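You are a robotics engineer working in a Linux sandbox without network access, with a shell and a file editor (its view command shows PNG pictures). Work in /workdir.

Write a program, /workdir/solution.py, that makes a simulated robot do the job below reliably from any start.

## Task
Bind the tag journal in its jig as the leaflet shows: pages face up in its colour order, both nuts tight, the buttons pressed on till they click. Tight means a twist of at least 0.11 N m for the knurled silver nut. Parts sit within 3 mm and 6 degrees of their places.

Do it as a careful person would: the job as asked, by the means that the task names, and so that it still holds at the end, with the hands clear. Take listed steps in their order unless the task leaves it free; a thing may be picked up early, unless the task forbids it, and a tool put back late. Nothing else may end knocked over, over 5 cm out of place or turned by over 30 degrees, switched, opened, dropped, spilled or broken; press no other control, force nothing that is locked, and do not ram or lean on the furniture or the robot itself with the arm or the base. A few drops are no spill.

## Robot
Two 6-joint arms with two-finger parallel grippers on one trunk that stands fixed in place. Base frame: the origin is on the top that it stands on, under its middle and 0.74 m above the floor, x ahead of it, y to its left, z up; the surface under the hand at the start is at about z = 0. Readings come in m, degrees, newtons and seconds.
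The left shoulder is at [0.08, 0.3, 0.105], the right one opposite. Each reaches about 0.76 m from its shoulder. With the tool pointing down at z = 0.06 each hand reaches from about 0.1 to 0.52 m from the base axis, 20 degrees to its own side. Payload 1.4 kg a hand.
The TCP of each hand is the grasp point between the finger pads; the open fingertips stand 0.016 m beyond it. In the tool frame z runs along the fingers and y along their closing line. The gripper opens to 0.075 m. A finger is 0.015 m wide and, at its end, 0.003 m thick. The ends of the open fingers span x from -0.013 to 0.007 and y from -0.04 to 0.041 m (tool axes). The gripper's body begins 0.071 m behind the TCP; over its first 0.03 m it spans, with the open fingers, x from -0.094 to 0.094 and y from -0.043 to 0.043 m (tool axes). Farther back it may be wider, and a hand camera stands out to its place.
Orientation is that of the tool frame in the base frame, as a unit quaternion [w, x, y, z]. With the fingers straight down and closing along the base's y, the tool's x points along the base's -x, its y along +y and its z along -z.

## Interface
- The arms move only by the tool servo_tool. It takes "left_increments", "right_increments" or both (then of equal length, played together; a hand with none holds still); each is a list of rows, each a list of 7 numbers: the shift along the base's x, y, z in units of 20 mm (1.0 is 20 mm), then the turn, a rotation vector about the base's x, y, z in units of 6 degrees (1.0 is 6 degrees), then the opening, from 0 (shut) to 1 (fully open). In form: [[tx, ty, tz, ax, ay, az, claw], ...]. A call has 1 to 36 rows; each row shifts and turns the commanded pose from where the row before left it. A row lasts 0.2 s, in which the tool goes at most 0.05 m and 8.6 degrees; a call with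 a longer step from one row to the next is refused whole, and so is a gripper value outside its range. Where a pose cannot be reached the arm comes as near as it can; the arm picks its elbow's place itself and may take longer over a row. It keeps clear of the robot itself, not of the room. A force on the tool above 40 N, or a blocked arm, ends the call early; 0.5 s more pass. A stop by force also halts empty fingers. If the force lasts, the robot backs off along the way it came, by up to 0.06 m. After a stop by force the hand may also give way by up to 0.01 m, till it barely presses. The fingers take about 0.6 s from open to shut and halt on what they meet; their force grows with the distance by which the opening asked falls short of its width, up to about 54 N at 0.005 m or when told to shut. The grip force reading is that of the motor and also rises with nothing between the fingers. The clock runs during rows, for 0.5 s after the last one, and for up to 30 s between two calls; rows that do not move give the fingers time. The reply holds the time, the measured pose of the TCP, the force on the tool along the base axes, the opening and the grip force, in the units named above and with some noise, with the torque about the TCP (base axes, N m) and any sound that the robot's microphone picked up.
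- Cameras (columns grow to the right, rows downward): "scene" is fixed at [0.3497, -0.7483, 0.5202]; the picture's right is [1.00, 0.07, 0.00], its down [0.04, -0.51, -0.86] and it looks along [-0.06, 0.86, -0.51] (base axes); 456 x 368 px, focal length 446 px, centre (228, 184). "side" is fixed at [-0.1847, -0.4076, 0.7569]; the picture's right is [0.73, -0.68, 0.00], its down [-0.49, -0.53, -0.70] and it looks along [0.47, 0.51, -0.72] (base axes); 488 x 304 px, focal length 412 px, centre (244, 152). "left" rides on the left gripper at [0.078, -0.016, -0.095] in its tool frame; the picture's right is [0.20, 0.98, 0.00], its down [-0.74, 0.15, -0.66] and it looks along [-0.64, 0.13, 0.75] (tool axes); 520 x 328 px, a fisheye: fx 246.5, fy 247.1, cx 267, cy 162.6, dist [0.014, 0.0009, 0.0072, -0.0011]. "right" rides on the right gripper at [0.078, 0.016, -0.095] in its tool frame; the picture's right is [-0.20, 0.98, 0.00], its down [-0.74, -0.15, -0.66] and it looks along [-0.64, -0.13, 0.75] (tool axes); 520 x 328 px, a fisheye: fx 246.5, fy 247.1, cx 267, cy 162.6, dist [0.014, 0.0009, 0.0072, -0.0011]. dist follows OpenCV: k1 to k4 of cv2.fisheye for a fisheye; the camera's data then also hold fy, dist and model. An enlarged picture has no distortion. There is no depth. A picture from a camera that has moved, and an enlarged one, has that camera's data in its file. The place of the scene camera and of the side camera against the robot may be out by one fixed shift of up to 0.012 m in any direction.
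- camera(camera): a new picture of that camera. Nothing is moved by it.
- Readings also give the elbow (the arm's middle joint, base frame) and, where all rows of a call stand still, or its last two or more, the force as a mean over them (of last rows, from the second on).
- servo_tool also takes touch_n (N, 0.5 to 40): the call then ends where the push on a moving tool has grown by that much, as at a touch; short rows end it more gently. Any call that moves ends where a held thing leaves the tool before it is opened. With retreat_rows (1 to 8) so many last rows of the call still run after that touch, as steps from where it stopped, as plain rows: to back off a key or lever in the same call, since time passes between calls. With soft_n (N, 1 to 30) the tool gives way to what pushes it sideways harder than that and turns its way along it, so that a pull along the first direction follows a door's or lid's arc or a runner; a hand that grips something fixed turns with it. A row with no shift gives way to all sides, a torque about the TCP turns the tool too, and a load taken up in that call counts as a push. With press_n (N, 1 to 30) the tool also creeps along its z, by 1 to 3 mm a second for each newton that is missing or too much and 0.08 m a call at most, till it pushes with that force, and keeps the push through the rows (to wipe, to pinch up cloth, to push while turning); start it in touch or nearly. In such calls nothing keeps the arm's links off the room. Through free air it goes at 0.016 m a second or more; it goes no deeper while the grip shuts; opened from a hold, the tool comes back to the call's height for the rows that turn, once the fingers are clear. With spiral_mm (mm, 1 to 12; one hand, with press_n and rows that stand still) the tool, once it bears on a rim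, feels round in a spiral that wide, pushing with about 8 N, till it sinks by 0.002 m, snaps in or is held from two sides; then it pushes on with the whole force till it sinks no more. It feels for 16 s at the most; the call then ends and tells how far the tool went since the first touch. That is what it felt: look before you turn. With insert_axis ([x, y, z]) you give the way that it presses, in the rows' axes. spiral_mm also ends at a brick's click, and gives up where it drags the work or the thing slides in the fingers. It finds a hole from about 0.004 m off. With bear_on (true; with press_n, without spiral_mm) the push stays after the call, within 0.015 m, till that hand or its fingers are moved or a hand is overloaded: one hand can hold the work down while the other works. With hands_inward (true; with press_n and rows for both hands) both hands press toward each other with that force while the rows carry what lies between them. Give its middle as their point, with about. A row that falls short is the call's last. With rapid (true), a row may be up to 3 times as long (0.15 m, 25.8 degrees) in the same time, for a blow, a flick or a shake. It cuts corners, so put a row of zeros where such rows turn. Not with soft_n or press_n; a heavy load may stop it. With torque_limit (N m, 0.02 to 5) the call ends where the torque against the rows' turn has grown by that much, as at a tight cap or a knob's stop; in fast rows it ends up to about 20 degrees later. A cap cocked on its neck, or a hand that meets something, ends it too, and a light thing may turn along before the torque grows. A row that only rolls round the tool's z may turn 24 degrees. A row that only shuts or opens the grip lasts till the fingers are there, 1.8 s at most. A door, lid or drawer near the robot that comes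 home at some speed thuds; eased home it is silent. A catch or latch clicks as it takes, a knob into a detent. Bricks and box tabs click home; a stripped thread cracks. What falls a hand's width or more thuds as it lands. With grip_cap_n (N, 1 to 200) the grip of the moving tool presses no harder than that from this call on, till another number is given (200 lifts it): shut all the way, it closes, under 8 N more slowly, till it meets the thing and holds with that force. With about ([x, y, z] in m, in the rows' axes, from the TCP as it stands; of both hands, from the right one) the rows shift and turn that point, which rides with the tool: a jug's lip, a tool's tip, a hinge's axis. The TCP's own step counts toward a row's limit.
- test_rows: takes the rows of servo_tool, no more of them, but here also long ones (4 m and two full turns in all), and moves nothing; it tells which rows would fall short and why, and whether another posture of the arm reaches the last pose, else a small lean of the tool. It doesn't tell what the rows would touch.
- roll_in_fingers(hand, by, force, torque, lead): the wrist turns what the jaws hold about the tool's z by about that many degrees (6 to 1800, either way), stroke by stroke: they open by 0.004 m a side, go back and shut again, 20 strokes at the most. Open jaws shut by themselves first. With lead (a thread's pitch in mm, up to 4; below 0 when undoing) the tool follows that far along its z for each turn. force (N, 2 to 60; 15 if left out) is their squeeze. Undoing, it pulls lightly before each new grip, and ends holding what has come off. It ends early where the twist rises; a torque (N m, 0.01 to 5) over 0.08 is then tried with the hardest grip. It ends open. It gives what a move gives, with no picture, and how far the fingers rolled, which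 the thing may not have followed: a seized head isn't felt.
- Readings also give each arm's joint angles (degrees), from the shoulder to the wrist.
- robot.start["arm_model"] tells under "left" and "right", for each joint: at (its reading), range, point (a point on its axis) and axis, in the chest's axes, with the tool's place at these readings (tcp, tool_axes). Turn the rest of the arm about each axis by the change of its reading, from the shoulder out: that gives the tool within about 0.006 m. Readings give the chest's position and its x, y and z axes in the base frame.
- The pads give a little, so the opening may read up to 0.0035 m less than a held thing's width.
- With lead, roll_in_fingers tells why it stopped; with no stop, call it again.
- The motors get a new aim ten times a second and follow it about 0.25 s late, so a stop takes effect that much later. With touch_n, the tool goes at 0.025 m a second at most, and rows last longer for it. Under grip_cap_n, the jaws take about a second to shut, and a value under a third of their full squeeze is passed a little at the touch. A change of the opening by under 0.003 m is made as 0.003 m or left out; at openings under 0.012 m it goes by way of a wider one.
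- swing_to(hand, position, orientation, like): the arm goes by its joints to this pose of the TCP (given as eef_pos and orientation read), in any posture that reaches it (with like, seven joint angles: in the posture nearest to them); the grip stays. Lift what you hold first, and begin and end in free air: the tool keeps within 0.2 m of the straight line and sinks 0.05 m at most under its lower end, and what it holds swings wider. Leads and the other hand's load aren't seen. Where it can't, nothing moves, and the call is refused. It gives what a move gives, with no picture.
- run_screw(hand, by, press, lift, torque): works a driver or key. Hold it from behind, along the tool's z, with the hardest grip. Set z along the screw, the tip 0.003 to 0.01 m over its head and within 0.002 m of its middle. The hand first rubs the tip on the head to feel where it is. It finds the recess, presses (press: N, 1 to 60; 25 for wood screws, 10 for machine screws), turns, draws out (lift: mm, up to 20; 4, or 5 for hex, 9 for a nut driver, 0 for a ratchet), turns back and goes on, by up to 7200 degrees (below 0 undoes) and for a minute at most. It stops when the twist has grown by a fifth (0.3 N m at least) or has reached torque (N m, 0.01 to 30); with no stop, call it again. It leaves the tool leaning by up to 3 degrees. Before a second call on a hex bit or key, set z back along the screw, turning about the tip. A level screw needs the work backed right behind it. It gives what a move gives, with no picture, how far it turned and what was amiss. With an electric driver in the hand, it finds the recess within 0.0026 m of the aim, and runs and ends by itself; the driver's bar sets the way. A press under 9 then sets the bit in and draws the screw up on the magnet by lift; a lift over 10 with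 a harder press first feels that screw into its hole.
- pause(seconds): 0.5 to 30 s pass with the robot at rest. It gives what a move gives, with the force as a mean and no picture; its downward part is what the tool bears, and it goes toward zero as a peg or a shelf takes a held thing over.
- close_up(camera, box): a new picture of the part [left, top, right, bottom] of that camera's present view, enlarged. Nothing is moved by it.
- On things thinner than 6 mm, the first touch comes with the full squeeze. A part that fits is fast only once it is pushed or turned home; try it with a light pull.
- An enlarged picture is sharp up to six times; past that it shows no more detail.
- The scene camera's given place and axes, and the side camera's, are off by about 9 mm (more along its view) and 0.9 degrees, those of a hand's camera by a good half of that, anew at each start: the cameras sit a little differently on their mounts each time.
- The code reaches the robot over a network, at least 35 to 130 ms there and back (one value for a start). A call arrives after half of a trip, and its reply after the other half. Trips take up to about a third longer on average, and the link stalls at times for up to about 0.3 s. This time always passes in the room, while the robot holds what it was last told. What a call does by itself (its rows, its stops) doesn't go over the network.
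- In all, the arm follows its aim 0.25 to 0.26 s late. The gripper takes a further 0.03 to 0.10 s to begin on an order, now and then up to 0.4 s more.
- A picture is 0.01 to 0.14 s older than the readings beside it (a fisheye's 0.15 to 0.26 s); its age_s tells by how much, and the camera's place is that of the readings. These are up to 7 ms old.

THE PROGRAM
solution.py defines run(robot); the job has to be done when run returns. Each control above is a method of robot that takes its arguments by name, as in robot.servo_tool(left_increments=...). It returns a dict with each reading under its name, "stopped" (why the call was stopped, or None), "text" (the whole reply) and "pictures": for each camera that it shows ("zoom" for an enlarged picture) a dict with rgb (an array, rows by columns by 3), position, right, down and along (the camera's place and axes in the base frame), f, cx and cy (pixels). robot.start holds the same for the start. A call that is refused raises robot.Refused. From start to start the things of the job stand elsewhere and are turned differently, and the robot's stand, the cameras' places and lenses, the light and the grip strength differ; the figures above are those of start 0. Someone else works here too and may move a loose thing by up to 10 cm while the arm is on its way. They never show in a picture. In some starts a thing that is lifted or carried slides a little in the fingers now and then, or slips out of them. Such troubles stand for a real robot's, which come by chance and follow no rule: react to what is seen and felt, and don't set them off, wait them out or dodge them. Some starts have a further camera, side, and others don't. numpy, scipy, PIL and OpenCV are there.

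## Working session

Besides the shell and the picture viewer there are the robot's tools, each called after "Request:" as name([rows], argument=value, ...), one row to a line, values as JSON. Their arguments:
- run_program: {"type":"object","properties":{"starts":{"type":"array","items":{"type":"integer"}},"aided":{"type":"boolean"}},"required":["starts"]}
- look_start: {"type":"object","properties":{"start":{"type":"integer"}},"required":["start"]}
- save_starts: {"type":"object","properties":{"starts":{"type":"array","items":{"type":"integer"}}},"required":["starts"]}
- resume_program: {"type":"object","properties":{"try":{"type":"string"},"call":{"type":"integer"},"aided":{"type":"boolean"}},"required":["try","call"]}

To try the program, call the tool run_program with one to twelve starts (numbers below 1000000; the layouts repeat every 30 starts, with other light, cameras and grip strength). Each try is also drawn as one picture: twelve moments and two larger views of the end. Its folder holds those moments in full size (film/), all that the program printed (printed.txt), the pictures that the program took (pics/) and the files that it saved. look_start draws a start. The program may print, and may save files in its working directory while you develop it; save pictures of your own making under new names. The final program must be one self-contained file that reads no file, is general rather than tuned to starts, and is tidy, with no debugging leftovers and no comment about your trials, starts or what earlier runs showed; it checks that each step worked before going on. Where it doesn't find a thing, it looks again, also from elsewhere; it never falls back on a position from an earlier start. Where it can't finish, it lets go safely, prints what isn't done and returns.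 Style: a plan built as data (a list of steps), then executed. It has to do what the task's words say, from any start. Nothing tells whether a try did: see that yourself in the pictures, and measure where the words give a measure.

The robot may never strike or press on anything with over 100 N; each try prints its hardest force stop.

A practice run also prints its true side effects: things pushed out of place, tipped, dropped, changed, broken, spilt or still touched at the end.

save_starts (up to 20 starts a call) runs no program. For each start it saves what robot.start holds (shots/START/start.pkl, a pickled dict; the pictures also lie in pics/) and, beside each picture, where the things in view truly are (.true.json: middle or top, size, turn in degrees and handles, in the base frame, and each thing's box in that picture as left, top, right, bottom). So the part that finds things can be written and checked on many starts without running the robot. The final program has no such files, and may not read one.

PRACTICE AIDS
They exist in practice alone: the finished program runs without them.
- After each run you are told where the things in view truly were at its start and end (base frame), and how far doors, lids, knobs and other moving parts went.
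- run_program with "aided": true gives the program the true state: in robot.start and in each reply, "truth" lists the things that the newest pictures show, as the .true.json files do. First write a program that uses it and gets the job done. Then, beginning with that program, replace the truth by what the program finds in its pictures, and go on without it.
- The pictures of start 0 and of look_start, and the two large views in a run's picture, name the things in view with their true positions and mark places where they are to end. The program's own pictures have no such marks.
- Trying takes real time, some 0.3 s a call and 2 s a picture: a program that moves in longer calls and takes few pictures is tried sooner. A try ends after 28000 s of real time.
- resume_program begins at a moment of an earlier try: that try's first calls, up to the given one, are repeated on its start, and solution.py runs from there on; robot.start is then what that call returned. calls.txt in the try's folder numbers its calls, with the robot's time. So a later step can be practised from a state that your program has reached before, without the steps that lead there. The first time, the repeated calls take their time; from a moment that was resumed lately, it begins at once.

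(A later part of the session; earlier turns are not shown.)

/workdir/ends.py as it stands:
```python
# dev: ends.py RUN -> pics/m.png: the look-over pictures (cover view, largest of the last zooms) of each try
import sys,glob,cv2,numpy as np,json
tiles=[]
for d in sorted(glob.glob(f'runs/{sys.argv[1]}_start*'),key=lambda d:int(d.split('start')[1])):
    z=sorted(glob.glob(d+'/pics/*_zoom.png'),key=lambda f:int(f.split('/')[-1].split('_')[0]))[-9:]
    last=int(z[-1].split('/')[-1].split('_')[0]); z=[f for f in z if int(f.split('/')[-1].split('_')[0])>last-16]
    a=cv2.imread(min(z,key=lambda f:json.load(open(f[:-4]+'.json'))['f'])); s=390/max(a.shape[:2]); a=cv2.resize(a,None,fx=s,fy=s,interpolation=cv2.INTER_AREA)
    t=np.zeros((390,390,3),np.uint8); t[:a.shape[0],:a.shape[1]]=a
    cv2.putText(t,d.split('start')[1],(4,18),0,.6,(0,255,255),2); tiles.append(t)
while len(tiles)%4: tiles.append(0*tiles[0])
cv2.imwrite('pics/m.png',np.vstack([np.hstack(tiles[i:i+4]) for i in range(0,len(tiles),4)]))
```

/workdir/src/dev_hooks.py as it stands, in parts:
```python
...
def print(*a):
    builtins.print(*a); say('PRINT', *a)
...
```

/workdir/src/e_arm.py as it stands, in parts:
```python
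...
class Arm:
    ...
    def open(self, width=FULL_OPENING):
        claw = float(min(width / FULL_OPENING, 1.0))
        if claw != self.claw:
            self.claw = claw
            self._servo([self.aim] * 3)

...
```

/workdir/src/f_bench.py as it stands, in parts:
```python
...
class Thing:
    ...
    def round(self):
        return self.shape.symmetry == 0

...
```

Request:
run_program(starts=[280,281,282,283,284,285,286,287,291,301,317,321], aided=true)

```text
start 280: the program ran to its end; ended at 1759 s after 887 calls; force stops 0; side effects: none; picture: runs/046_start280/film.png
truly, at the start (base frame, m): black tag page middle [0.243, 0.195, 0.02], turned -90.0 degrees; brown spacer strip middle [0.233, 0.08, 0.019], turned -90.0 degrees; pink tag page middle [0.338, -0.295, 0.02], turned -90.0 degrees; brown spacer strip middle [0.233, 0.024, 0.019], turned -90.0 degrees; cream tag page middle [0.433, 0.045, 0.02], turned -90.0 degrees; brown spacer strip middle [0.233, -0.032, 0.019], turned -90.0 degrees; teal tag page middle [0.338, 0.195, 0.02], turned -90.0 degrees; brown spacer strip middle [0.233, -0.088, 0.019], turned -90.0 degrees; yellow tag page middle [0.338, 0.045, 0.02], turned -90.0 degrees; brown spacer strip middle [0.233, -0.144, 0.019], turned -90.0 degrees; purple tag page middle [0.433, 0.195, 0.02], turned -90.0 degrees; brown spacer strip middle [0.233, -0.2, 0.019], turned -90.0 degrees; red front cover middle [0.433, -0.295, 0.022], turned -90.0 degrees; brass binding bar middle [0.233, -0.28, 0.019], turned -90.0 degrees; knurled silver nut middle [0.272, -0.406, 0.015], turned -125.0 degrees; knurled silver nut middle [0.256, -0.456, 0.015], turned -164.0 degrees
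truly, at the end (base frame, m): black tag page middle [0.348, -0.121, 0.016], turned -90.0 degrees; brown spacer strip middle [0.348, -0.067, 0.017], turned -90.0 degrees; pink tag page middle [0.348, -0.121, 0.021], turned -91.0 degrees; brown spacer strip middle [0.349, -0.067, 0.022], turned -91.0 degrees; cream tag page middle [0.348, -0.12, 0.027], turned -91.0 degrees; brown spacer strip middle [0.349, -0.067, 0.027], turned -91.0 degrees; teal tag page middle [0.348, -0.12, 0.032], turned -91.0 degrees; brown spacer strip middle [0.348, -0.067, 0.033], turned -90.0 degrees; yellow tag page middle [0.348, -0.121, 0.037], turned -90.0 degrees; brown spacer strip middle [0.348, -0.067, 0.038], turned -90.0 degrees; purple tag page middle [0.348, -0.121, 0.043], turned -91.0 degrees; brown spacer strip middle [0.349, -0.067, 0.043], turned -91.0 degrees; red front cover middle [0.348, -0.119, 0.05], turned -90.0 degrees; brass binding bar middle [0.348, -0.066, 0.05], turned -91.0 degrees; knurled silver nut middle [0.33, -0.066, 0.057], turned 147.0 degrees; knurled silver nut middle [0.366, -0.067, 0.057], turned -98.0 degrees
thread the black page on the posts: the black page slipped out of the fingers
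The journal is bound.

start 281: the program ran to its end; ended at 1682 s after 851 calls; force stops 0; side effects: none; picture: runs/046_start281/film.png
truly, at the start (base frame, m): black tag page middle [0.243, 0.195, 0.02], turned -90.0 degrees; brown spacer strip middle [0.233, 0.08, 0.019], turned -90.0 degrees; pink tag page middle [0.338, -0.295, 0.02], turned -90.0 degrees; brown spacer strip middle [0.233, 0.024, 0.019], turned -90.0 degrees; cream tag page middle [0.433, 0.045, 0.02], turned -90.0 degrees; brown spacer strip middle [0.233, -0.032, 0.019], turned -90.0 degrees; teal tag page middle [0.338, 0.195, 0.02], turned -90.0 degrees; brown spacer strip middle [0.233, -0.088, 0.019], turned -90.0 degrees; yellow tag page middle [0.338, 0.045, 0.02], turned -90.0 degrees; brown spacer strip middle [0.233, -0.144, 0.019], turned -90.0 degrees; purple tag page middle [0.433, 0.195, 0.02], turned -90.0 degrees; brown spacer strip middle [0.233, -0.2, 0.019], turned -90.0 degrees; red front cover middle [0.433, -0.295, 0.022], turned -90.0 degrees; brass binding bar middle [0.233, -0.28, 0.019], turned -90.0 degrees; knurled silver nut middle [0.168, -0.044, 0.006], turned -25.0 degrees; knurled silver nut middle [0.251, -0.49, 0.015], turned 34.0 degrees
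truly, at the end (base frame, m): black tag page middle [0.348, -0.12, 0.016], turned -90.0 degrees; brown spacer strip middle [0.349, -0.066, 0.017], turned -90.0 degrees; pink tag page middle [0.348, -0.12, 0.021], turned -90.0 degrees; brown spacer strip middle [0.349, -0.067, 0.022], turned -90.0 degrees; cream tag page middle [0.349, -0.12, 0.027], turned -90.0 degrees; brown spacer strip middle [0.348, -0.067, 0.027], turned -91.0 degrees; teal tag page middle [0.347, -0.12, 0.032], turned -91.0 degrees; brown spacer strip middle [0.348, -0.067, 0.033], turned -90.0 degrees; yellow tag page middle [0.348, -0.12, 0.037], turned -90.0 degrees; brown spacer strip middle [0.349, -0.067, 0.038], turned -90.0 degrees; purple tag page middle [0.347, -0.12, 0.043], turned -91.0 degrees; brown spacer strip middle [0.348, -0.067, 0.043], turned -91.0 degrees; red front cover middle [0.347, -0.119, 0.05], turned -91.0 degrees; brass binding bar middle [0.348, -0.066, 0.05], turned -91.0 degrees; knurled silver nut middle [0.331, -0.066, 0.057], turned 140.0 degrees; knurled silver nut middle [0.367, -0.067, 0.057], turned -122.0 degrees
The journal is bound.

start 282: the program ran to its end; ended at 1668 s after 885 calls; force stops 0; side effects: none; picture: runs/046_start282/film.png
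truly, at the start (base frame, m): black tag page middle [0.243, 0.245, 0.02], turned -90.0 degrees; brown spacer strip middle [0.233, 0.13, 0.019], turned -90.0 degrees; pink tag page middle [0.338, -0.245, 0.02], turned -90.0 degrees; brown spacer strip middle [0.233, 0.074, 0.019], turned -90.0 degrees; cream tag page middle [0.433, 0.095, 0.02], turned -90.0 degrees; brown spacer strip middle [0.233, 0.018, 0.019], turned -90.0 degrees; teal tag page middle [0.338, 0.245, 0.02], turned -90.0 degrees; brown spacer strip middle [0.233, -0.038, 0.019], turned -90.0 degrees; yellow tag page middle [0.338, 0.095, 0.02], turned -90.0 degrees; brown spacer strip middle [0.233, -0.094, 0.019], turned -90.0 degrees; purple tag page middle [0.433, 0.245, 0.02], turned -90.0 degrees; brown spacer strip middle [0.233, -0.15, 0.019], turned -90.0 degrees; red front cover middle [0.433, -0.245, 0.022], turned -90.0 degrees; brass binding bar middle [0.233, -0.23, 0.019], turned -90.0 degrees; knurled silver nut middle [0.257, -0.19, 0.015], turned -71.0 degrees; large cream button middle [0.469, -0.4, 0.014], turned 177.0 degrees
truly, at the end (base frame, m): black tag page middle [0.347, -0.07, 0.016], turned -92.0 degrees; brown spacer strip middle [0.348, -0.017, 0.017], turned -90.0 degrees; pink tag page middle [0.348, -0.071, 0.021], turned -90.0 degrees; brown spacer strip middle [0.348, -0.017, 0.022], turned -90.0 degrees; cream tag page middle [0.348, -0.07, 0.027], turned -90.0 degrees; brown spacer strip middle [0.349, -0.017, 0.027], turned -90.0 degrees; teal tag page middle [0.348, -0.071, 0.032], turned -91.0 degrees; brown spacer strip middle [0.348, -0.018, 0.033], turned -90.0 degrees; yellow tag page middle [0.35, -0.071, 0.037], turned -89.0 degrees; brown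 spacer strip middle [0.348, -0.018, 0.038], turned -90.0 degrees; purple tag page middle [0.349, -0.071, 0.043], turned -90.0 degrees; brown spacer strip middle [0.348, -0.018, 0.043], turned -90.0 degrees; red front cover middle [0.348, -0.07, 0.05], turned -90.0 degrees; brass binding bar middle [0.348, -0.016, 0.05], turned -91.0 degrees; knurled silver nut middle [0.331, -0.017, 0.057], turned -178.0 degrees; knurled silver nut middle [0.367, -0.017, 0.057], turned 178.0 degrees
The journal is bound.

start 283: the program ran to its end; ended at 1712 s after 919 calls; force stops 0; side effects: none; picture: runs/046_start283/film.png
truly, at the start (base frame, m): black tag page middle [0.243, 0.345, 0.02], turned -90.0 degrees; brown spacer strip middle [0.233, 0.23, 0.019], turned -90.0 degrees; pink tag page middle [0.338, -0.145, 0.02], turned -90.0 degrees; brown spacer strip middle [0.233, 0.174, 0.019], turned -90.0 degrees; cream tag page middle [0.433, 0.195, 0.02], turned -90.0 degrees; brown spacer strip middle [0.233, 0.118, 0.019], turned -90.0 degrees; teal tag page middle [0.338, 0.345, 0.02], turned -90.0 degrees; brown spacer strip middle [0.233, 0.062, 0.019], turned -90.0 degrees; yellow tag page middle [0.338, 0.195, 0.02], turned -90.0 degrees; brown spacer strip middle [0.233, 0.006, 0.019], turned -90.0 degrees; purple tag page middle [0.433, 0.345, 0.02], turned -90.0 degrees; brown spacer strip middle [0.233, -0.05, 0.019], turned -90.0 degrees; red front cover middle [0.433, -0.145, 0.022], turned -90.0 degrees; brass binding bar middle [0.233, -0.13, 0.019], turned -90.0 degrees; knurled silver nut middle [0.164, 0.104, 0.006], turned -171.0 degrees; knurled silver nut middle [0.295, -0.315, 0.015], turned 102.0 degrees
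truly, at the end (base frame, m): black tag page middle [0.348, 0.03, 0.016], turned -91.0 degrees; brown spacer strip middle [0.348, 0.083, 0.017], turned -91.0 degrees; pink tag page middle [0.346, 0.03, 0.021], turned -92.0 degrees; brown spacer strip middle [0.349, 0.084, 0.022], turned -91.0 degrees; cream tag page middle [0.346, 0.03, 0.027], turned -92.0 degrees; brown spacer strip middle [0.348, 0.083, 0.027], turned -91.0 degrees; teal tag page middle [0.347, 0.03, 0.032], turned -91.0 degrees; brown spacer strip middle [0.349, 0.083, 0.033], turned -91.0 degrees; yellow tag page middle [0.348, 0.029, 0.037], turned -91.0 degrees; brown spacer strip middle [0.349, 0.083, 0.038], turned -90.0 degrees; purple tag page middle [0.349, 0.029, 0.043], turned -90.0 degrees; brown spacer strip middle [0.349, 0.083, 0.043], turned -91.0 degrees; red front cover middle [0.347, 0.031, 0.05], turned -91.0 degrees; brass binding bar middle [0.348, 0.084, 0.05], turned -91.0 degrees; knurled silver nut middle [0.331, 0.084, 0.057], turned -89.0 degrees; knurled silver nut middle [0.367, 0.083, 0.057], turned -150.0 degrees
thread the teal page on the posts: the teal page slipped out of the fingers
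thread the brass bar on the posts: the brass bar slipped out of the fingers
The journal is bound.

start 284: the program ran to its end; ended at 1583 s after 875 calls; force stops 0; side effects: none; picture: runs/046_start284/film.png
truly, at the start (base frame, m): black tag page middle [0.243, 0.395, 0.02], turned -90.0 degrees; brown spacer strip middle [0.233, 0.28, 0.019], turned -90.0 degrees; pink tag page middle [0.338, -0.095, 0.02], turned -90.0 degrees; brown spacer strip middle [0.233, 0.224, 0.019], turned -90.0 degrees; cream tag page middle [0.433, 0.245, 0.02], turned -90.0 degrees; brown spacer strip middle [0.233, 0.168, 0.019], turned -90.0 degrees; teal tag page middle [0.338, 0.395, 0.02], turned -90.0 degrees; brown spacer strip middle [0.233, 0.112, 0.019], turned -90.0 degrees; yellow tag page middle [0.338, 0.245, 0.02], turned -90.0 degrees; brown spacer strip middle [0.233, 0.056, 0.019], turned -90.0 degrees; purple tag page middle [0.433, 0.395, 0.02], turned -90.0 degrees; brown spacer strip middle [0.233, 0.0, 0.019], turned -90.0 degrees; red front cover middle [0.433, -0.095, 0.022], turned -90.0 degrees; brass binding bar middle [0.233, -0.08, 0.019], turned -90.0 degrees; knurled silver nut middle [0.119, -0.124, 0.006], turned 109.0 degrees; knurled silver nut middle [0.273, -0.244, 0.015], turned -116.0 degrees
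truly, at the end (base frame, m): black tag page middle [0.348, 0.079, 0.016], turned -91.0 degrees; brown spacer strip middle [0.349, 0.133, 0.017], turned -90.0 degrees; pink tag page middle [0.348, 0.08, 0.021], turned -90.0 degrees; brown spacer strip middle [0.348, 0.133, 0.022], turned -91.0 degrees; cream tag page middle [0.349, 0.08, 0.027], turned -90.0 degrees; brown spacer strip middle [0.349, 0.133, 0.027], turned -90.0 degrees; teal tag page middle [0.348, 0.08, 0.032], turned -90.0 degrees; brown spacer strip middle [0.349, 0.132, 0.033], turned -90.0 degrees; yellow tag page middle [0.349, 0.079, 0.037], turned -90.0 degrees; brown spacer strip middle [0.348, 0.132, 0.038], turned -90.0 degrees; purple tag page middle [0.349, 0.079, 0.043], turned -90.0 degrees; brown spacer strip middle [0.349, 0.133, 0.043], turned -90.0 degrees; red front cover middle [0.348, 0.08, 0.05], turned -90.0 degrees; brass binding bar middle [0.348, 0.134, 0.05], turned -91.0 degrees; knurled silver nut middle [0.331, 0.133, 0.057], turned -152.0 degrees; knurled silver nut middle [0.367, 0.133, 0.057], turned 144.0 degrees
thread the black page on the posts: the black page slipped out of the fingers
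The journal is bound.

start 285: the program ran to its end; ended at 1729 s after 909 calls; force stops 0; side effects: none; picture: runs/046_start285/film.png
truly, at the start (base frame, m): black tag page middle [0.243, 0.295, 0.02], turned -90.0 degrees; brown spacer strip middle [0.233, 0.18, 0.019], turned -90.0 degrees; pink tag page middle [0.338, -0.195, 0.02], turned -90.0 degrees; brown spacer strip middle [0.233, 0.124, 0.019], turned -90.0 degrees; cream tag page middle [0.433, 0.145, 0.02], turned -90.0 degrees; brown spacer strip middle [0.233, 0.068, 0.019], turned -90.0 degrees; teal tag page middle [0.338, 0.295, 0.02], turned -90.0 degrees; brown spacer strip middle [0.233, 0.012, 0.019], turned -90.0 degrees; yellow tag page middle [0.338, 0.145, 0.02], turned -90.0 degrees; brown spacer strip middle [0.233, -0.044, 0.019], turned -90.0 degrees; purple tag page middle [0.433, 0.295, 0.02], turned -90.0 degrees; brown spacer strip middle [0.233, -0.1, 0.019], turned -90.0 degrees; red front cover middle [0.433, -0.195, 0.022], turned -90.0 degrees; brass binding bar middle [0.233, -0.18, 0.019], turned -90.0 degrees; knurled silver nut middle [0.292, -0.334, 0.015], turned 45.0 degrees; knurled silver nut middle [0.203, -0.139, 0.015], turned -107.0 degrees
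truly, at the end (base frame, m): black tag page middle [0.349, -0.02, 0.016], turned -90.0 degrees; brown spacer strip middle [0.348, 0.034, 0.017], turned -90.0 degrees; pink tag page middle [0.348, -0.02, 0.021], turned -91.0 degrees; brown spacer strip middle [0.349, 0.033, 0.022], turned -91.0 degrees; cream tag page middle [0.348, -0.02, 0.027], turned -91.0 degrees; brown spacer strip middle [0.348, 0.033, 0.027], turned -91.0 degrees; teal tag page middle [0.348, -0.02, 0.032], turned -91.0 degrees; brown spacer strip middle [0.349, 0.033, 0.033], turned -91.0 degrees; yellow tag page middle [0.349, -0.02, 0.037], turned -90.0 degrees; brown spacer strip middle [0.349, 0.033, 0.038], turned -90.0 degrees; purple tag page middle [0.35, -0.02, 0.043], turned -89.0 degrees; brown spacer strip middle [0.349, 0.033, 0.043], turned -90.0 degrees; red front cover middle [0.348, -0.019, 0.05], turned -90.0 degrees; brass binding bar middle [0.348, 0.034, 0.05], turned -90.0 degrees; knurled silver nut middle [0.367, 0.034, 0.057], turned -68.0 degrees; knurled silver nut middle [0.331, 0.034, 0.057], turned 152.0 degrees
The journal is bound.

start 286: the program ran to its end; ended at 1705 s after 905 calls; force stops 0; side effects: none; picture: runs/046_start286/film.png
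truly, at the start (base frame, m): black tag page middle [0.243, 0.095, 0.02], turned -90.0 degrees; brown spacer strip middle [0.233, -0.02, 0.019], turned -90.0 degrees; pink tag page middle [0.338, -0.395, 0.02], turned -90.0 degrees; brown spacer strip middle [0.233, -0.076, 0.019], turned -90.0 degrees; cream tag page middle [0.433, -0.055, 0.02], turned -90.0 degrees; brown spacer strip middle [0.233, -0.132, 0.019], turned -90.0 degrees; teal tag page middle [0.338, 0.095, 0.02], turned -90.0 degrees; brown spacer strip middle [0.233, -0.188, 0.019], turned -90.0 degrees; yellow tag page middle [0.338, -0.055, 0.02], turned -90.0 degrees; brown spacer strip middle [0.233, -0.244, 0.019], turned -90.0 degrees; purple tag page middle [0.433, 0.095, 0.02], turned -90.0 degrees; brown spacer strip middle [0.233, -0.3, 0.019], turned -90.0 degrees; red front cover middle [0.433, -0.395, 0.022], turned -90.0 degrees; brass binding bar middle [0.233, -0.38, 0.019], turned -90.0 degrees; knurled silver nut middle [0.173, -0.586, 0.006], turned 9.0 degrees; large cream button middle [0.361, -0.492, 0.014], turned 96.0 degrees
truly, at the end (base frame, m): black tag page middle [0.348, -0.22, 0.016], turned -91.0 degrees; brown spacer strip middle [0.348, -0.167, 0.017], turned -91.0 degrees; pink tag page middle [0.348, -0.22, 0.021], turned -91.0 degrees; brown spacer strip middle [0.349, -0.167, 0.022], turned -91.0 degrees; cream tag page middle [0.349, -0.221, 0.027], turned -90.0 degrees; brown spacer strip middle [0.348, -0.167, 0.027], turned -90.0 degrees; teal tag page middle [0.349, -0.221, 0.032], turned -90.0 degrees; brown spacer strip middle [0.349, -0.167, 0.033], turned -90.0 degrees; yellow tag page middle [0.349, -0.221, 0.037], turned -90.0 degrees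; brown spacer strip middle [0.349, -0.167, 0.038], turned -90.0 degrees; purple tag page middle [0.348, -0.221, 0.043], turned -91.0 degrees; brown spacer strip middle [0.348, -0.167, 0.043], turned -91.0 degrees; red front cover middle [0.347, -0.22, 0.05], turned -91.0 degrees; brass binding bar middle [0.348, -0.166, 0.05], turned 89.0 degrees; knurled silver nut middle [0.367, -0.167, 0.057], turned 153.0 degrees; knurled silver nut middle [0.331, -0.166, 0.057], turned 112.0 degrees
The journal is bound.

start 287: the program ran to its end; ended at 1737 s after 914 calls; force stops 0; side effects: none; picture: runs/046_start287/film.png
truly, at the start (base frame, m): black tag page middle [0.193, 0.245, 0.02], turned -90.0 degrees; brown spacer strip middle [0.183, 0.13, 0.019], turned -90.0 degrees; pink tag page middle [0.288, -0.245, 0.02], turned -90.0 degrees; brown spacer strip middle [0.183, 0.074, 0.019], turned -90.0 degrees; cream tag page middle [0.383, 0.095, 0.02], turned -90.0 degrees; brown spacer strip middle [0.183, 0.018, 0.019], turned -90.0 degrees; teal tag page middle [0.288, 0.245, 0.02], turned -90.0 degrees; brown spacer strip middle [0.183, -0.038, 0.019], turned -90.0 degrees; yellow tag page middle [0.288, 0.095, 0.02], turned -90.0 degrees; brown spacer strip middle [0.183, -0.094, 0.019], turned -90.0 degrees; purple tag page middle [0.383, 0.245, 0.02], turned -90.0 degrees; brown spacer strip middle [0.183, -0.15, 0.019], turned -90.0 degrees; red front cover middle [0.383, -0.245, 0.022], turned -90.0 degrees; brass binding bar middle [0.183, -0.23, 0.019], turned -90.0 degrees; knurled silver nut middle [0.188, -0.404, 0.015], turned -139.0 degrees; large cream button middle [0.418, -0.451, 0.014], turned -123.0 degrees
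truly, at the end (base frame, m): black tag page middle [0.298, -0.071, 0.016], turned -90.0 degrees; brown spacer strip middle [0.298, -0.017, 0.017], turned -90.0 degrees; pink tag page middle [0.298, -0.071, 0.021], turned -91.0 degrees; brown spacer strip middle [0.298, -0.017, 0.022], turned -90.0 degrees; cream tag page middle [0.298, -0.071, 0.027], turned -90.0 degrees; brown spacer strip middle [0.298, -0.017, 0.027], turned -90.0 degrees; teal tag page middle [0.298, -0.071, 0.032], turned -90.0 degrees; brown spacer strip middle [0.298, -0.018, 0.033], turned -91.0 degrees; yellow tag page middle [0.298, -0.071, 0.037], turned -90.0 degrees; brown spacer strip middle [0.298, -0.018, 0.038], turned -90.0 degrees; purple tag page middle [0.298, -0.071, 0.043], turned -91.0 degrees; brown spacer strip middle [0.298, -0.018, 0.043], turned -91.0 degrees; red front cover middle [0.297, -0.07, 0.05], turned -91.0 degrees; brass binding bar middle [0.298, -0.016, 0.05], turned -91.0 degrees; knurled silver nut middle [0.316, -0.017, 0.057], turned 48.0 degrees; knurled silver nut middle [0.28, -0.017, 0.057], turned -46.0 degrees
The journal is bound.

start 291: the program ran to its end; ended at 1584 s after 865 calls; force stops 0; side effects: none; picture: runs/046_start291/film.png
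truly, at the start (base frame, m): black tag page middle [0.193, 0.345, 0.02], turned -90.0 degrees; brown spacer strip middle [0.183, 0.23, 0.019], turned -90.0 degrees; pink tag page middle [0.288, -0.145, 0.02], turned -90.0 degrees; brown spacer strip middle [0.183, 0.174, 0.019], turned -90.0 degrees; cream tag page middle [0.383, 0.195, 0.02], turned -90.0 degrees; brown spacer strip middle [0.183, 0.118, 0.019], turned -90.0 degrees; teal tag page middle [0.288, 0.345, 0.02], turned -90.0 degrees; brown spacer strip middle [0.183, 0.062, 0.019], turned -90.0 degrees; yellow tag page middle [0.288, 0.195, 0.02], turned -90.0 degrees; brown spacer strip middle [0.183, 0.006, 0.019], turned -90.0 degrees; purple tag page middle [0.383, 0.345, 0.02], turned -90.0 degrees; brown spacer strip middle [0.183, -0.05, 0.019], turned -90.0 degrees; red front cover middle [0.383, -0.145, 0.022], turned -90.0 degrees; brass binding bar middle [0.183, -0.13, 0.019], turned -90.0 degrees; knurled silver nut middle [0.215, -0.255, 0.015], turned -127.0 degrees; knurled silver nut middle [0.137, -0.082, 0.015], turned 138.0 degrees
truly, at the end (base frame, m): black tag page middle [0.298, 0.03, 0.016], turned -90.0 degrees; brown spacer strip middle [0.299, 0.083, 0.017], turned -90.0 degrees; pink tag page middle [0.298, 0.03, 0.021], turned -90.0 degrees; brown spacer strip middle [0.299, 0.083, 0.022], turned -90.0 degrees; cream tag page middle [0.299, 0.03, 0.027], turned -90.0 degrees; brown spacer strip middle [0.299, 0.083, 0.027], turned -90.0 degrees; teal tag page middle [0.299, 0.029, 0.032], turned -90.0 degrees; brown spacer strip middle [0.299, 0.083, 0.033], turned -89.0 degrees; yellow tag page middle [0.299, 0.029, 0.037], turned -90.0 degrees; brown spacer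 strip middle [0.298, 0.082, 0.038], turned -90.0 degrees; purple tag page middle [0.298, 0.029, 0.043], turned -90.0 degrees; brown spacer strip middle [0.299, 0.083, 0.043], turned -90.0 degrees; red front cover middle [0.298, 0.03, 0.05], turned -91.0 degrees; brass binding bar middle [0.298, 0.084, 0.05], turned -90.0 degrees; knurled silver nut middle [0.317, 0.083, 0.057], turned 86.0 degrees; knurled silver nut middle [0.281, 0.083, 0.057], turned 175.0 degrees
The journal is bound.

start 301: the program ran to its end; ended at 1737 s after 872 calls; force stops 0; side effects: none; picture: runs/046_start301/film.png
truly, at the start (base frame, m): black tag page middle [0.243, 0.095, 0.02], turned -90.0 degrees; brown spacer strip middle [0.233, -0.02, 0.019], turned -90.0 degrees; pink tag page middle [0.338, -0.395, 0.02], turned -90.0 degrees; brown spacer strip middle [0.233, -0.076, 0.019], turned -90.0 degrees; cream tag page middle [0.433, -0.055, 0.02], turned -90.0 degrees; brown spacer strip middle [0.233, -0.132, 0.019], turned -90.0 degrees; teal tag page middle [0.338, 0.095, 0.02], turned -90.0 degrees; brown spacer strip middle [0.233, -0.188, 0.019], turned -90.0 degrees; yellow tag page middle [0.338, -0.055, 0.02], turned -90.0 degrees; brown spacer strip middle [0.233, -0.244, 0.019], turned -90.0 degrees; purple tag page middle [0.433, 0.095, 0.02], turned -90.0 degrees; brown spacer strip middle [0.233, -0.3, 0.019], turned -90.0 degrees; red front cover middle [0.433, -0.395, 0.022], turned -90.0 degrees; brass binding bar middle [0.233, -0.38, 0.019], turned -90.0 degrees; knurled silver nut middle [0.254, -0.571, 0.015], turned -171.0 degrees; knurled silver nut middle [0.177, -0.56, 0.007], turned -93.0 degrees
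truly, at the end (base frame, m): black tag page middle [0.347, -0.221, 0.016], turned -91.0 degrees; brown spacer strip middle [0.348, -0.167, 0.017], turned -91.0 degrees; pink tag page middle [0.348, -0.22, 0.021], turned -90.0 degrees; brown spacer strip middle [0.348, -0.167, 0.022], turned -91.0 degrees; cream tag page middle [0.348, -0.22, 0.027], turned -91.0 degrees; brown spacer strip middle [0.348, -0.167, 0.027], turned -91.0 degrees; teal tag page middle [0.348, -0.221, 0.032], turned -91.0 degrees; brown spacer strip middle [0.348, -0.167, 0.033], turned -90.0 degrees; yellow tag page middle [0.348, -0.221, 0.037], turned -91.0 degrees; brown spacer strip middle [0.349, -0.167, 0.038], turned -90.0 degrees; purple tag page middle [0.348, -0.221, 0.043], turned -91.0 degrees; brown spacer strip middle [0.348, -0.167, 0.043], turned -90.0 degrees; red front cover middle [0.347, -0.22, 0.05], turned -91.0 degrees; brass binding bar middle [0.348, -0.166, 0.05], turned 89.0 degrees; knurled silver nut middle [0.367, -0.167, 0.057], turned -31.0 degrees; knurled silver nut middle [0.331, -0.166, 0.058], turned 124.0 degrees
The journal is bound.

start 317: the program ran to its end; ended at 1722 s after 906 calls; force stops 0; side effects: none; picture: runs/046_start317/film.png
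truly, at the start (base frame, m): black tag page middle [0.193, 0.245, 0.02], turned -90.0 degrees; brown spacer strip middle [0.183, 0.13, 0.019], turned -90.0 degrees; pink tag page middle [0.288, -0.245, 0.02], turned -90.0 degrees; brown spacer strip middle [0.183, 0.074, 0.019], turned -90.0 degrees; cream tag page middle [0.383, 0.095, 0.02], turned -90.0 degrees; brown spacer strip middle [0.183, 0.018, 0.019], turned -90.0 degrees; teal tag page middle [0.288, 0.245, 0.02], turned -90.0 degrees; brown spacer strip middle [0.183, -0.038, 0.019], turned -90.0 degrees; yellow tag page middle [0.288, 0.095, 0.02], turned -90.0 degrees; brown spacer strip middle [0.183, -0.094, 0.019], turned -90.0 degrees; purple tag page middle [0.383, 0.245, 0.02], turned -90.0 degrees; brown spacer strip middle [0.183, -0.15, 0.019], turned -90.0 degrees; red front cover middle [0.383, -0.245, 0.022], turned -90.0 degrees; brass binding bar middle [0.183, -0.23, 0.019], turned -90.0 degrees; knurled silver nut middle [0.188, -0.404, 0.015], turned -139.0 degrees; knurled silver nut middle [0.016, -0.096, 0.006], turned 35.0 degrees
truly, at the end (base frame, m): black tag page middle [0.297, -0.07, 0.016], turned -91.0 degrees; brown spacer strip middle [0.299, -0.017, 0.017], turned -91.0 degrees; pink tag page middle [0.298, -0.07, 0.021], turned -91.0 degrees; brown spacer strip middle [0.298, -0.016, 0.022], turned -91.0 degrees; cream tag page middle [0.299, -0.07, 0.027], turned -90.0 degrees; brown spacer strip middle [0.299, -0.017, 0.027], turned -90.0 degrees; teal tag page middle [0.299, -0.07, 0.032], turned -90.0 degrees; brown spacer strip middle [0.298, -0.017, 0.033], turned -90.0 degrees; yellow tag page middle [0.298, -0.071, 0.037], turned -90.0 degrees;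 brown spacer strip middle [0.299, -0.017, 0.038], turned -90.0 degrees; purple tag page middle [0.299, -0.07, 0.043], turned -90.0 degrees; brown spacer strip middle [0.298, -0.017, 0.043], turned -90.0 degrees; red front cover middle [0.298, -0.069, 0.05], turned -90.0 degrees; brass binding bar middle [0.298, -0.016, 0.05], turned -91.0 degrees; knurled silver nut middle [0.316, -0.016, 0.057], turned 90.0 degrees; knurled silver nut middle [0.28, -0.016, 0.057], turned 90.0 degrees
thread the black page on the posts: the fingers did not close on the black page
The journal is bound.

start 321: the program ran to its end; ended at 1594 s after 872 calls; force stops 0; side effects: none; picture: runs/046_start321/film.png
truly, at the start (base frame, m): black tag page middle [0.193, 0.345, 0.02], turned -90.0 degrees; brown spacer strip middle [0.183, 0.23, 0.019], turned -90.0 degrees; pink tag page middle [0.288, -0.145, 0.02], turned -90.0 degrees; brown spacer strip middle [0.183, 0.174, 0.019], turned -90.0 degrees; cream tag page middle [0.383, 0.195, 0.02], turned -90.0 degrees; brown spacer strip middle [0.183, 0.118, 0.019], turned -90.0 degrees; teal tag page middle [0.288, 0.345, 0.02], turned -90.0 degrees; brown spacer strip middle [0.183, 0.062, 0.019], turned -90.0 degrees; yellow tag page middle [0.288, 0.195, 0.02], turned -90.0 degrees; brown spacer strip middle [0.183, 0.006, 0.019], turned -90.0 degrees; purple tag page middle [0.383, 0.345, 0.02], turned -90.0 degrees; brown spacer strip middle [0.183, -0.05, 0.019], turned -90.0 degrees; red front cover middle [0.383, -0.145, 0.022], turned -90.0 degrees; brass binding bar middle [0.183, -0.13, 0.019], turned -90.0 degrees; knurled silver nut middle [0.215, -0.255, 0.015], turned -127.0 degrees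; knurled silver nut middle [0.137, -0.082, 0.015], turned 138.0 degrees
truly, at the end (base frame, m): black tag page middle [0.298, 0.03, 0.016], turned -90.0 degrees; brown spacer strip middle [0.298, 0.084, 0.017], turned -90.0 degrees; pink tag page middle [0.299, 0.03, 0.021], turned -91.0 degrees; brown spacer strip middle [0.299, 0.084, 0.022], turned -91.0 degrees; cream tag page middle [0.299, 0.03, 0.027], turned -90.0 degrees; brown spacer strip middle [0.299, 0.083, 0.027], turned -90.0 degrees; teal tag page middle [0.297, 0.03, 0.032], turned -91.0 degrees; brown spacer strip middle [0.299, 0.083, 0.033], turned -91.0 degrees; yellow tag page middle [0.298, 0.029, 0.037], turned -91.0 degrees; brown spacer strip middle [0.299, 0.083, 0.038], turned -90.0 degrees; purple tag page middle [0.299, 0.03, 0.043], turned -91.0 degrees; brown spacer strip middle [0.299, 0.083, 0.043], turned -91.0 degrees; red front cover middle [0.297, 0.03, 0.05], turned -91.0 degrees; brass binding bar middle [0.298, 0.084, 0.05], turned -91.0 degrees; knurled silver nut middle [0.317, 0.083, 0.057], turned 85.0 degrees; knurled silver nut middle [0.281, 0.084, 0.057], turned -134.0 degrees
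The journal is bound.
```

```bash
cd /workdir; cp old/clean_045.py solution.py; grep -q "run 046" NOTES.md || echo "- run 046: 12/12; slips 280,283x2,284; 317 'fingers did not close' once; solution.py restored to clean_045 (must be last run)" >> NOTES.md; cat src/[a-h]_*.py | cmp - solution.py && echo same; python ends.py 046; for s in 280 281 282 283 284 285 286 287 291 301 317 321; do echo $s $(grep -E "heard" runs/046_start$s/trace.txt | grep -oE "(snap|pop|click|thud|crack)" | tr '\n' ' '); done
```

```text
same
280 snap snap
281 snap snap
282 snap snap
283 snap snap
284 snap snap
285 snap snap
286 snap snap
287 snap snap
291 snap snap
301 snap snap
317 snap snap
321 snap snap
```

```bash
cd /workdir && awk '/STEP thread the black page/{f=1} /STATE .*black page/{f=0} f' runs/046_start317/trace.txt | grep -v "wide" | cut -c1-175 | head -48
```

```text
[77] STEP thread the black page on the posts
[78]    servo r 26 tool [ 269.7 -460.8  124.9] lag [-0.4 -0.4 -0.2] F [-3  2 -1] Mz -0.03 op 75.0 0.1
[79]  TEST False 9 left hand would fall short: row 10 (row 10: the arm would meet the robot's body; short by 0.006 m and 0.0 degrees; another posture
[80]  TEST False 9 left hand would fall short: row 11 (row 11: the arm would meet the robot's body; short by 0.008 m and 0.0 degrees; another posture
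[81]  TEST False 13 left hand would fall short: row 11 (row 11: the arm would meet the robot's body; short by 0.004 m and 0.0 degrees; another posture
[82]  TEST True 17 every row is in reach
[82]  WAY black page [187.3 247.6  19.6] [ 0.0  0.0 57.0] left cost 113 z [  0.2  -9.9 -56.1] x [-0.0  1.0] op 74 ('REST', array([410.0,   0.0,   9.0]))
[83]    servo l 19 tool [187.0 255.2  85.8] lag [-0.0  2.9  0.3] F [2 0 2] Mz 0.0 op 75.0 0.1
[84]    servo l 3 tool [187.0 255.2  85.7] lag [-0.0  1.4  0.1] F [2 0 2] Mz 0.02 op 75.0 0.0
[86]    obs l black page True q92 sh0.97 chi2 [ 0.1  0.2  0.9 -0.0 -0.0  0.1] at [185.5 301.2  17.2] L T[6,-3,0] y-90 t0
[87]    servo l 9 tool [186.1 252.8  43.4] lag [-0.9  0.2 -0.5] F [1 2 2] Mz -0.01 op 75.0 0.0
[88]    obs l black page True q90 sh1.00 chi4 [-1.4  0.7  0.4  0.0  0.2 -0.1] at [185.2 301.1  17.2] L T[6,-3,0] y-90 t0
[89]    servo l 9 tool [186.7 252.6  31.5] lag [ 0.3  0.0 -1.3] F [1 1 2] Mz -0.01 op 75.0 0.1
[90]    obs l black page True q91 sh1.00 chi1 [-0.1  0.3  0.0  0.0 -0.0  0.1] at [185.2 301.2  17.2] L T[6,-3,0] y-90 t0
[91]    servo l 4 tool [186.4 252.8  30.4] lag [-0.1  0.2 -0.4] F [0 0 1] Mz -0.03 op 75.0 0.1
[92]    servo l 5 25 tool [187.0 252.1  31.0] lag [ 0.5 -0.6  0.4] F [0 1 0] Mz -0.03 op 54.9 20.3
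[93]    servo l 7 tool [187.4 251.7  58.3] lag [ 0.5 -0.5 -0.6] F [ 1  0 -2] Mz 0.01 op 54.9 20.9
[94]    obs l black page True q86/82/82 sh0.93 chi1/1/0 [ 1.7 -0.0  0.6  0.1 -0.0 -0.3] at [50.6  1.2  4.4]  T[6,-3,0] y-90 t0
[96]    servo l 37 tool [409.1 -47.7  41.0] lag [-1.1  1.3 -1.2] F [ 5 -6  1] Mz 0.01 op 54.9 20.5
[97]    obs l black page True q90 sh0.93 chi0 [-0.0  0.1  0.2  0.0 -0.0  0.0] at [50.6  1.2  4.3]  T[-5,-9,0] y-90 t1
[98]    servo l 5 tool [410.8 -48.8  26.3] lag [ 0.3  0.2 -1.4] F [ 7 -7  1] Mz 0.01 op 54.9 21.2
[99]    servo l 7 tool [410.2 -49.5  22.4] lag [-0.3 -0.4 -0.3] F [ 7 -8  2] Mz 0.02 op 54.9 21.6
[100]    servo l 3 tool [410.0 -49.5  22.0] lag [-0.3 -0.2 -0.5] F [ 7 -8  2] Mz 0.01 op 65.9 0.1
[101]    servo l 7 tool [411.2 -51.5  49.5] lag [ 1.2 -2.1  2.8] F [-7  7 -2] Mz -0.01 op 65.9 0.1
[102]    obs l black page True q78/78/78 sh1.00 chi1/0/0 [ 0.0 -0.4 -1.3 -0.3  0.1 -0.0] at [409.9  -0.3   8.9] L T[-4,-9,0] y-90 t0
[102]  WAY black page [411.2 -53.8  11.5] [ 0.0  0.1 57.0] left cost 29 z [  0.1  -5.0 -56.8] x [-0.0  1.0] op 74 
[103]    servo l 15 tool [409.2  -0.4  78.0] lag [-0.7 -0.2 -1.4] F [ 2 -2  0] Mz 0.02 op 65.9 0.1
[104]    servo l 3 tool [410.7  -1.1  79.9] lag [ 1.1 -0.8  1.3] F [-6  6 -3] Mz 0.0 op 73.9 0.1
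[106]    obs l black page True q91 sh1.00 chi5 [ 0.0 -0.3  0.8  0.1  0.0  0.0] at [408.7   0.0   9.0] L T[-3,-10,1] y-90 t0
[107]    servo l 9 tool [407.9   0.9  36.4] lag [-1.0  0.8 -1.3] F [ 7 -6  1] Mz -0.02 op 73.9 0.0
[108]    obs l black page True q92 sh1.00 chi2 [-0.4 -0.0  0.7 -0.0 -0.1 -0.0] at [408.6   0.0   9.1] L T[-3,-10,0] y-90 t0
[109]    servo l 7 tool [408.8   1.0  26.9] lag [0.3 0.9 0.3] F [ 1 -1 -1] Mz 0.01 op 73.9 0.0
[110]    obs l black page True q90 sh1.00 chi4 [-0.7 -0.3 -0.0  0.0  0.0 -0.1] at [408.4  -0.2   9.1] L T[-3,-9,0] y-90 t0
[111]    servo l 5 tool [408.5   0.6  24.9] lag [0.1 0.7 0.3] F [ 4 -4  1] Mz -0.02 op 73.9 0.0
[112]    servo l 5 25 tool [409.4  -0.2  25.7] lag [ 1.0 -0.5  1.0] F [0 0 0] Mz -0.02 op 0.0 10.6
[112] PRINT thread the black page on the posts: the fingers did not close on the black page
[113]    servo l 3 tool [409.5  -0.1  25.7] lag [ 1.1 -0.4  1.0] F [0 1 0] Mz -0.03 op 10.0 0.1
[114]    servo l 12 tool [409.6  -0.0  97.7] lag [ 0.6 -0.1 -0.4] F [ 6 -6  2] Mz 0.02 op 10.0 0.1
[115]    servo r 7 tool [ 270.2 -460.7  125.0] lag [ 0.4 -0.4  0.1] F [0 0 0] Mz 0.02 op 75.0 0.1
[116]    servo l 30 tool [270.3 459.4 126.2] lag [ 0.3 -0.4  1.2] F [3 2 2] Mz 0.05 op 10.0 0.1
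[116]  WAY black page [409.7 -53.7  11.5] [-0.0 -0.1 57.0] right cost 37 z [ -0.2  10.0 -56.1] x [ 0.0 -1.0] op 74 
[117]    servo r 31 tool [407.5  -3.6  79.9] lag [-1.1 -2.0 -0.0] F [ 0  0 -1] Mz 0.02 op 75.0 0.1
[118]    servo r 3 tool [407.5  -3.5  79.9] lag [-0.5 -0.9 -0.0] F [-2 -2 -1] Mz -0.02 op 75.0 0.1
[120]    obs r black page True q98 sh0.60 chi2 [-0.4  0.1 -1.0  0.0  0.1  0.2] at [408.2  -0.3   8.8] L T[-3,-9,1] y-90 t0
[121]    servo r 10 tool [407.1  -1.6  39.3] lag [-1.0  0.1  1.7] F [-2 -2  1] Mz 0.04 op 75.0 0.1
[122]    obs r black page True q97 sh0.68 chi5 [-0.4  1.3 -0.6  0.0  0.2  0.1] at [408.2  -0.1   8.7] L T[-3,-9,1] y-90 t0
[123]    servo r 8 tool [408.6  -1.3  26.6] lag [0.4 0.1 0.2] F [-1 -1  1] Mz -0.02 op 75.0 0.1
[124]    obs r black page True q97 sh0.69 chi12 [ 0.9 -0.5 -0.6  0.0 -0.0 -0.1] at [408.4  -0.2   8.6] L T[-3,-9,1] y-90 t0
```

```bash
cd /workdir && python - <<'E'
import re,glob
for d in sorted(glob.glob('runs/04[46]_start*')):
    L=open(d+'/trace.txt').read().split('\n'); step=None; out={}; fmax=0
    for l in L:
        m=re.search(r'STEP (.*)',l)
        if m: step=m.group(1)
        m=re.search(r'F \[\s*(-?\d+)\s+(-?\d+)\s+(-?\d+)\] Mz (-?[\d.]+) op ([\d.]+)',l)
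        if m:
            fmax=max(fmax,sum(int(m.group(i))**2 for i in (1,2,3))**.5)
            if step in('tighten the first nut','make sure of the second nut') and float(m.group(5))<18: out[step]=float(m.group(4))
    print(d[5:],list(out.values()),'Fmax',round(fmax))
E
```

```text
044_start1006 [0.35, 0.26] Fmax 22
044_start257 [0.32, 0.25] Fmax 17
044_start258 [0.29, 0.35] Fmax 16
044_start259 [0.33, 0.28] Fmax 20
044_start260 [0.35, 0.31] Fmax 16
044_start261 [0.25, 0.29] Fmax 21
044_start262 [0.3, 0.25] Fmax 18
044_start263 [0.33, 0.35] Fmax 17
044_start264 [0.27, 0.33] Fmax 21
044_start267 [0.34, 0.25] Fmax 18
044_start272 [0.33, 0.27] Fmax 15
044_start325 [0.34, 0.26] Fmax 18
046_start280 [0.29, 0.25] Fmax 17
046_start281 [0.31, 0.33] Fmax 15
046_start282 [0.32, 0.46] Fmax 17
046_start283 [0.28, 0.29] Fmax 16
046_start284 [0.29, 0.25] Fmax 18
046_start285 [0.29, 0.32] Fmax 21
046_start286 [0.43, 0.26] Fmax 15
046_start287 [0.27, 0.34] Fmax 20
046_start291 [0.34, 0.25] Fmax 19
046_start301 [0.26, 0.24] Fmax 21
046_start317 [0.35, 0.3] Fmax 15
046_start321 [0.27, 0.26] Fmax 16
```

View /workdir/pics/m.png

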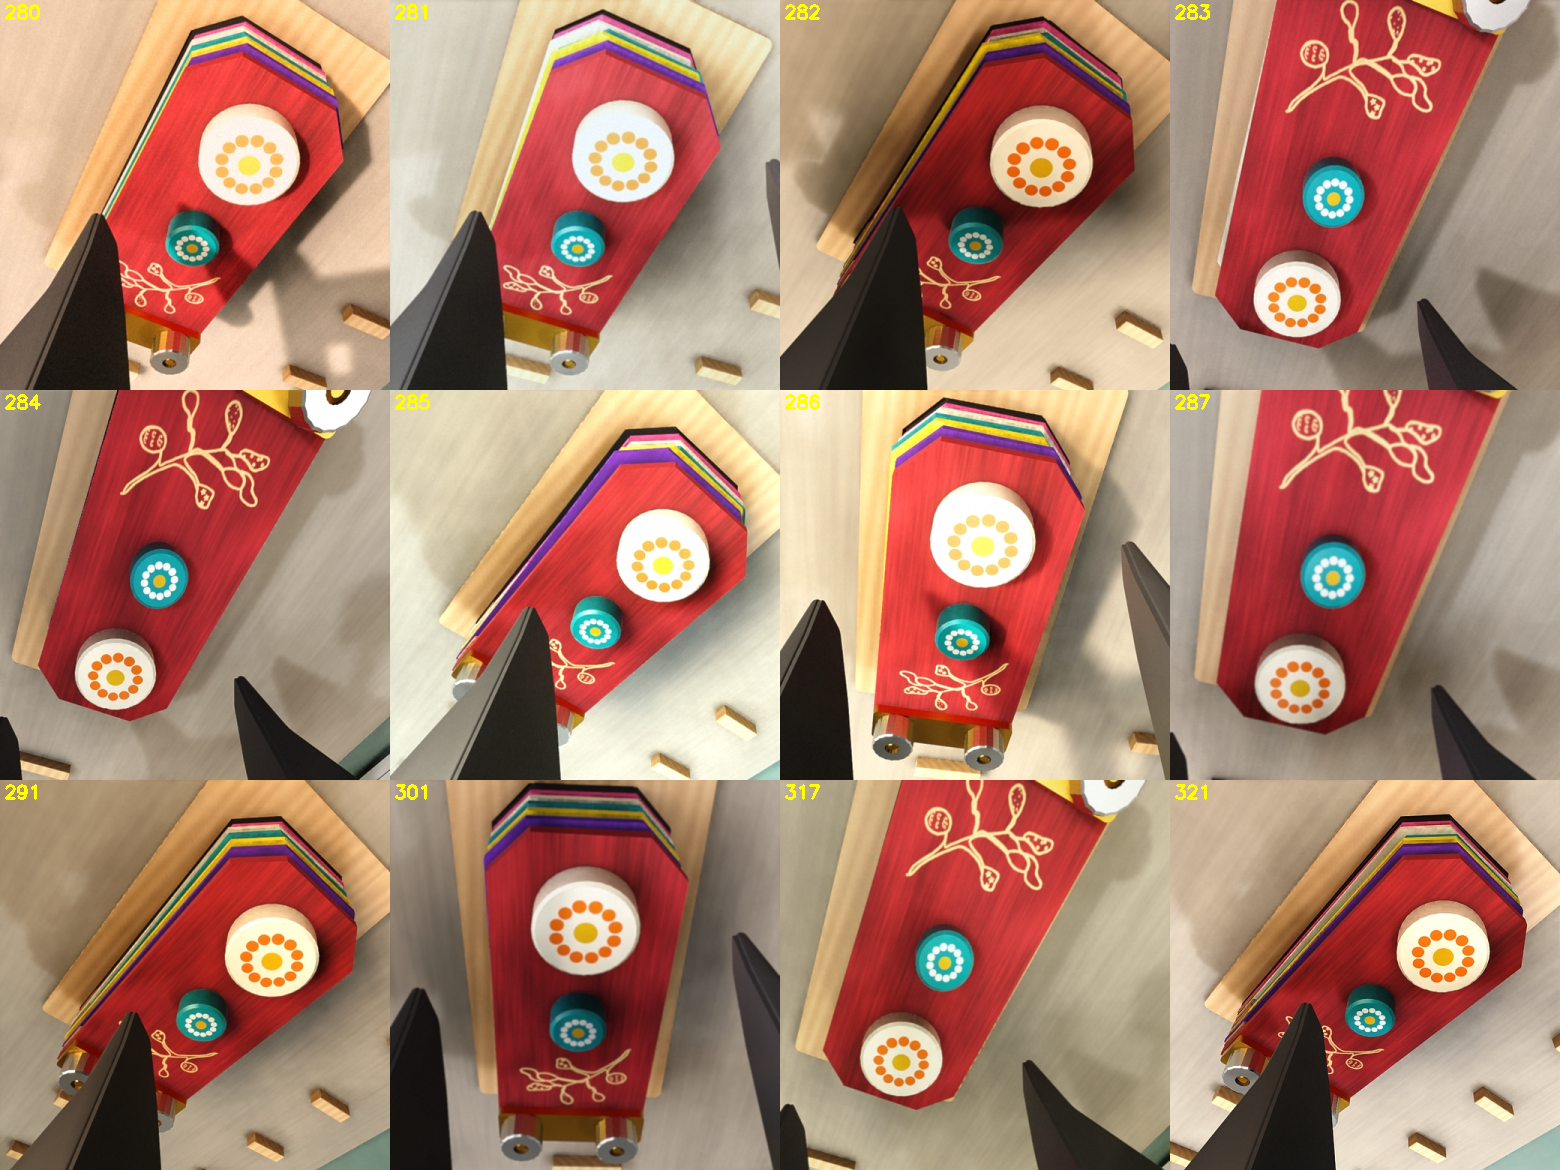

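```bash
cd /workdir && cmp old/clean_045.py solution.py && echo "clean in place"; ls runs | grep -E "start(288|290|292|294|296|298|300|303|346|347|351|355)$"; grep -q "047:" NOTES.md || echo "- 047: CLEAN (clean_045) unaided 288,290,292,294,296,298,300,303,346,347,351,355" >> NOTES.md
```

```text
clean in place
```

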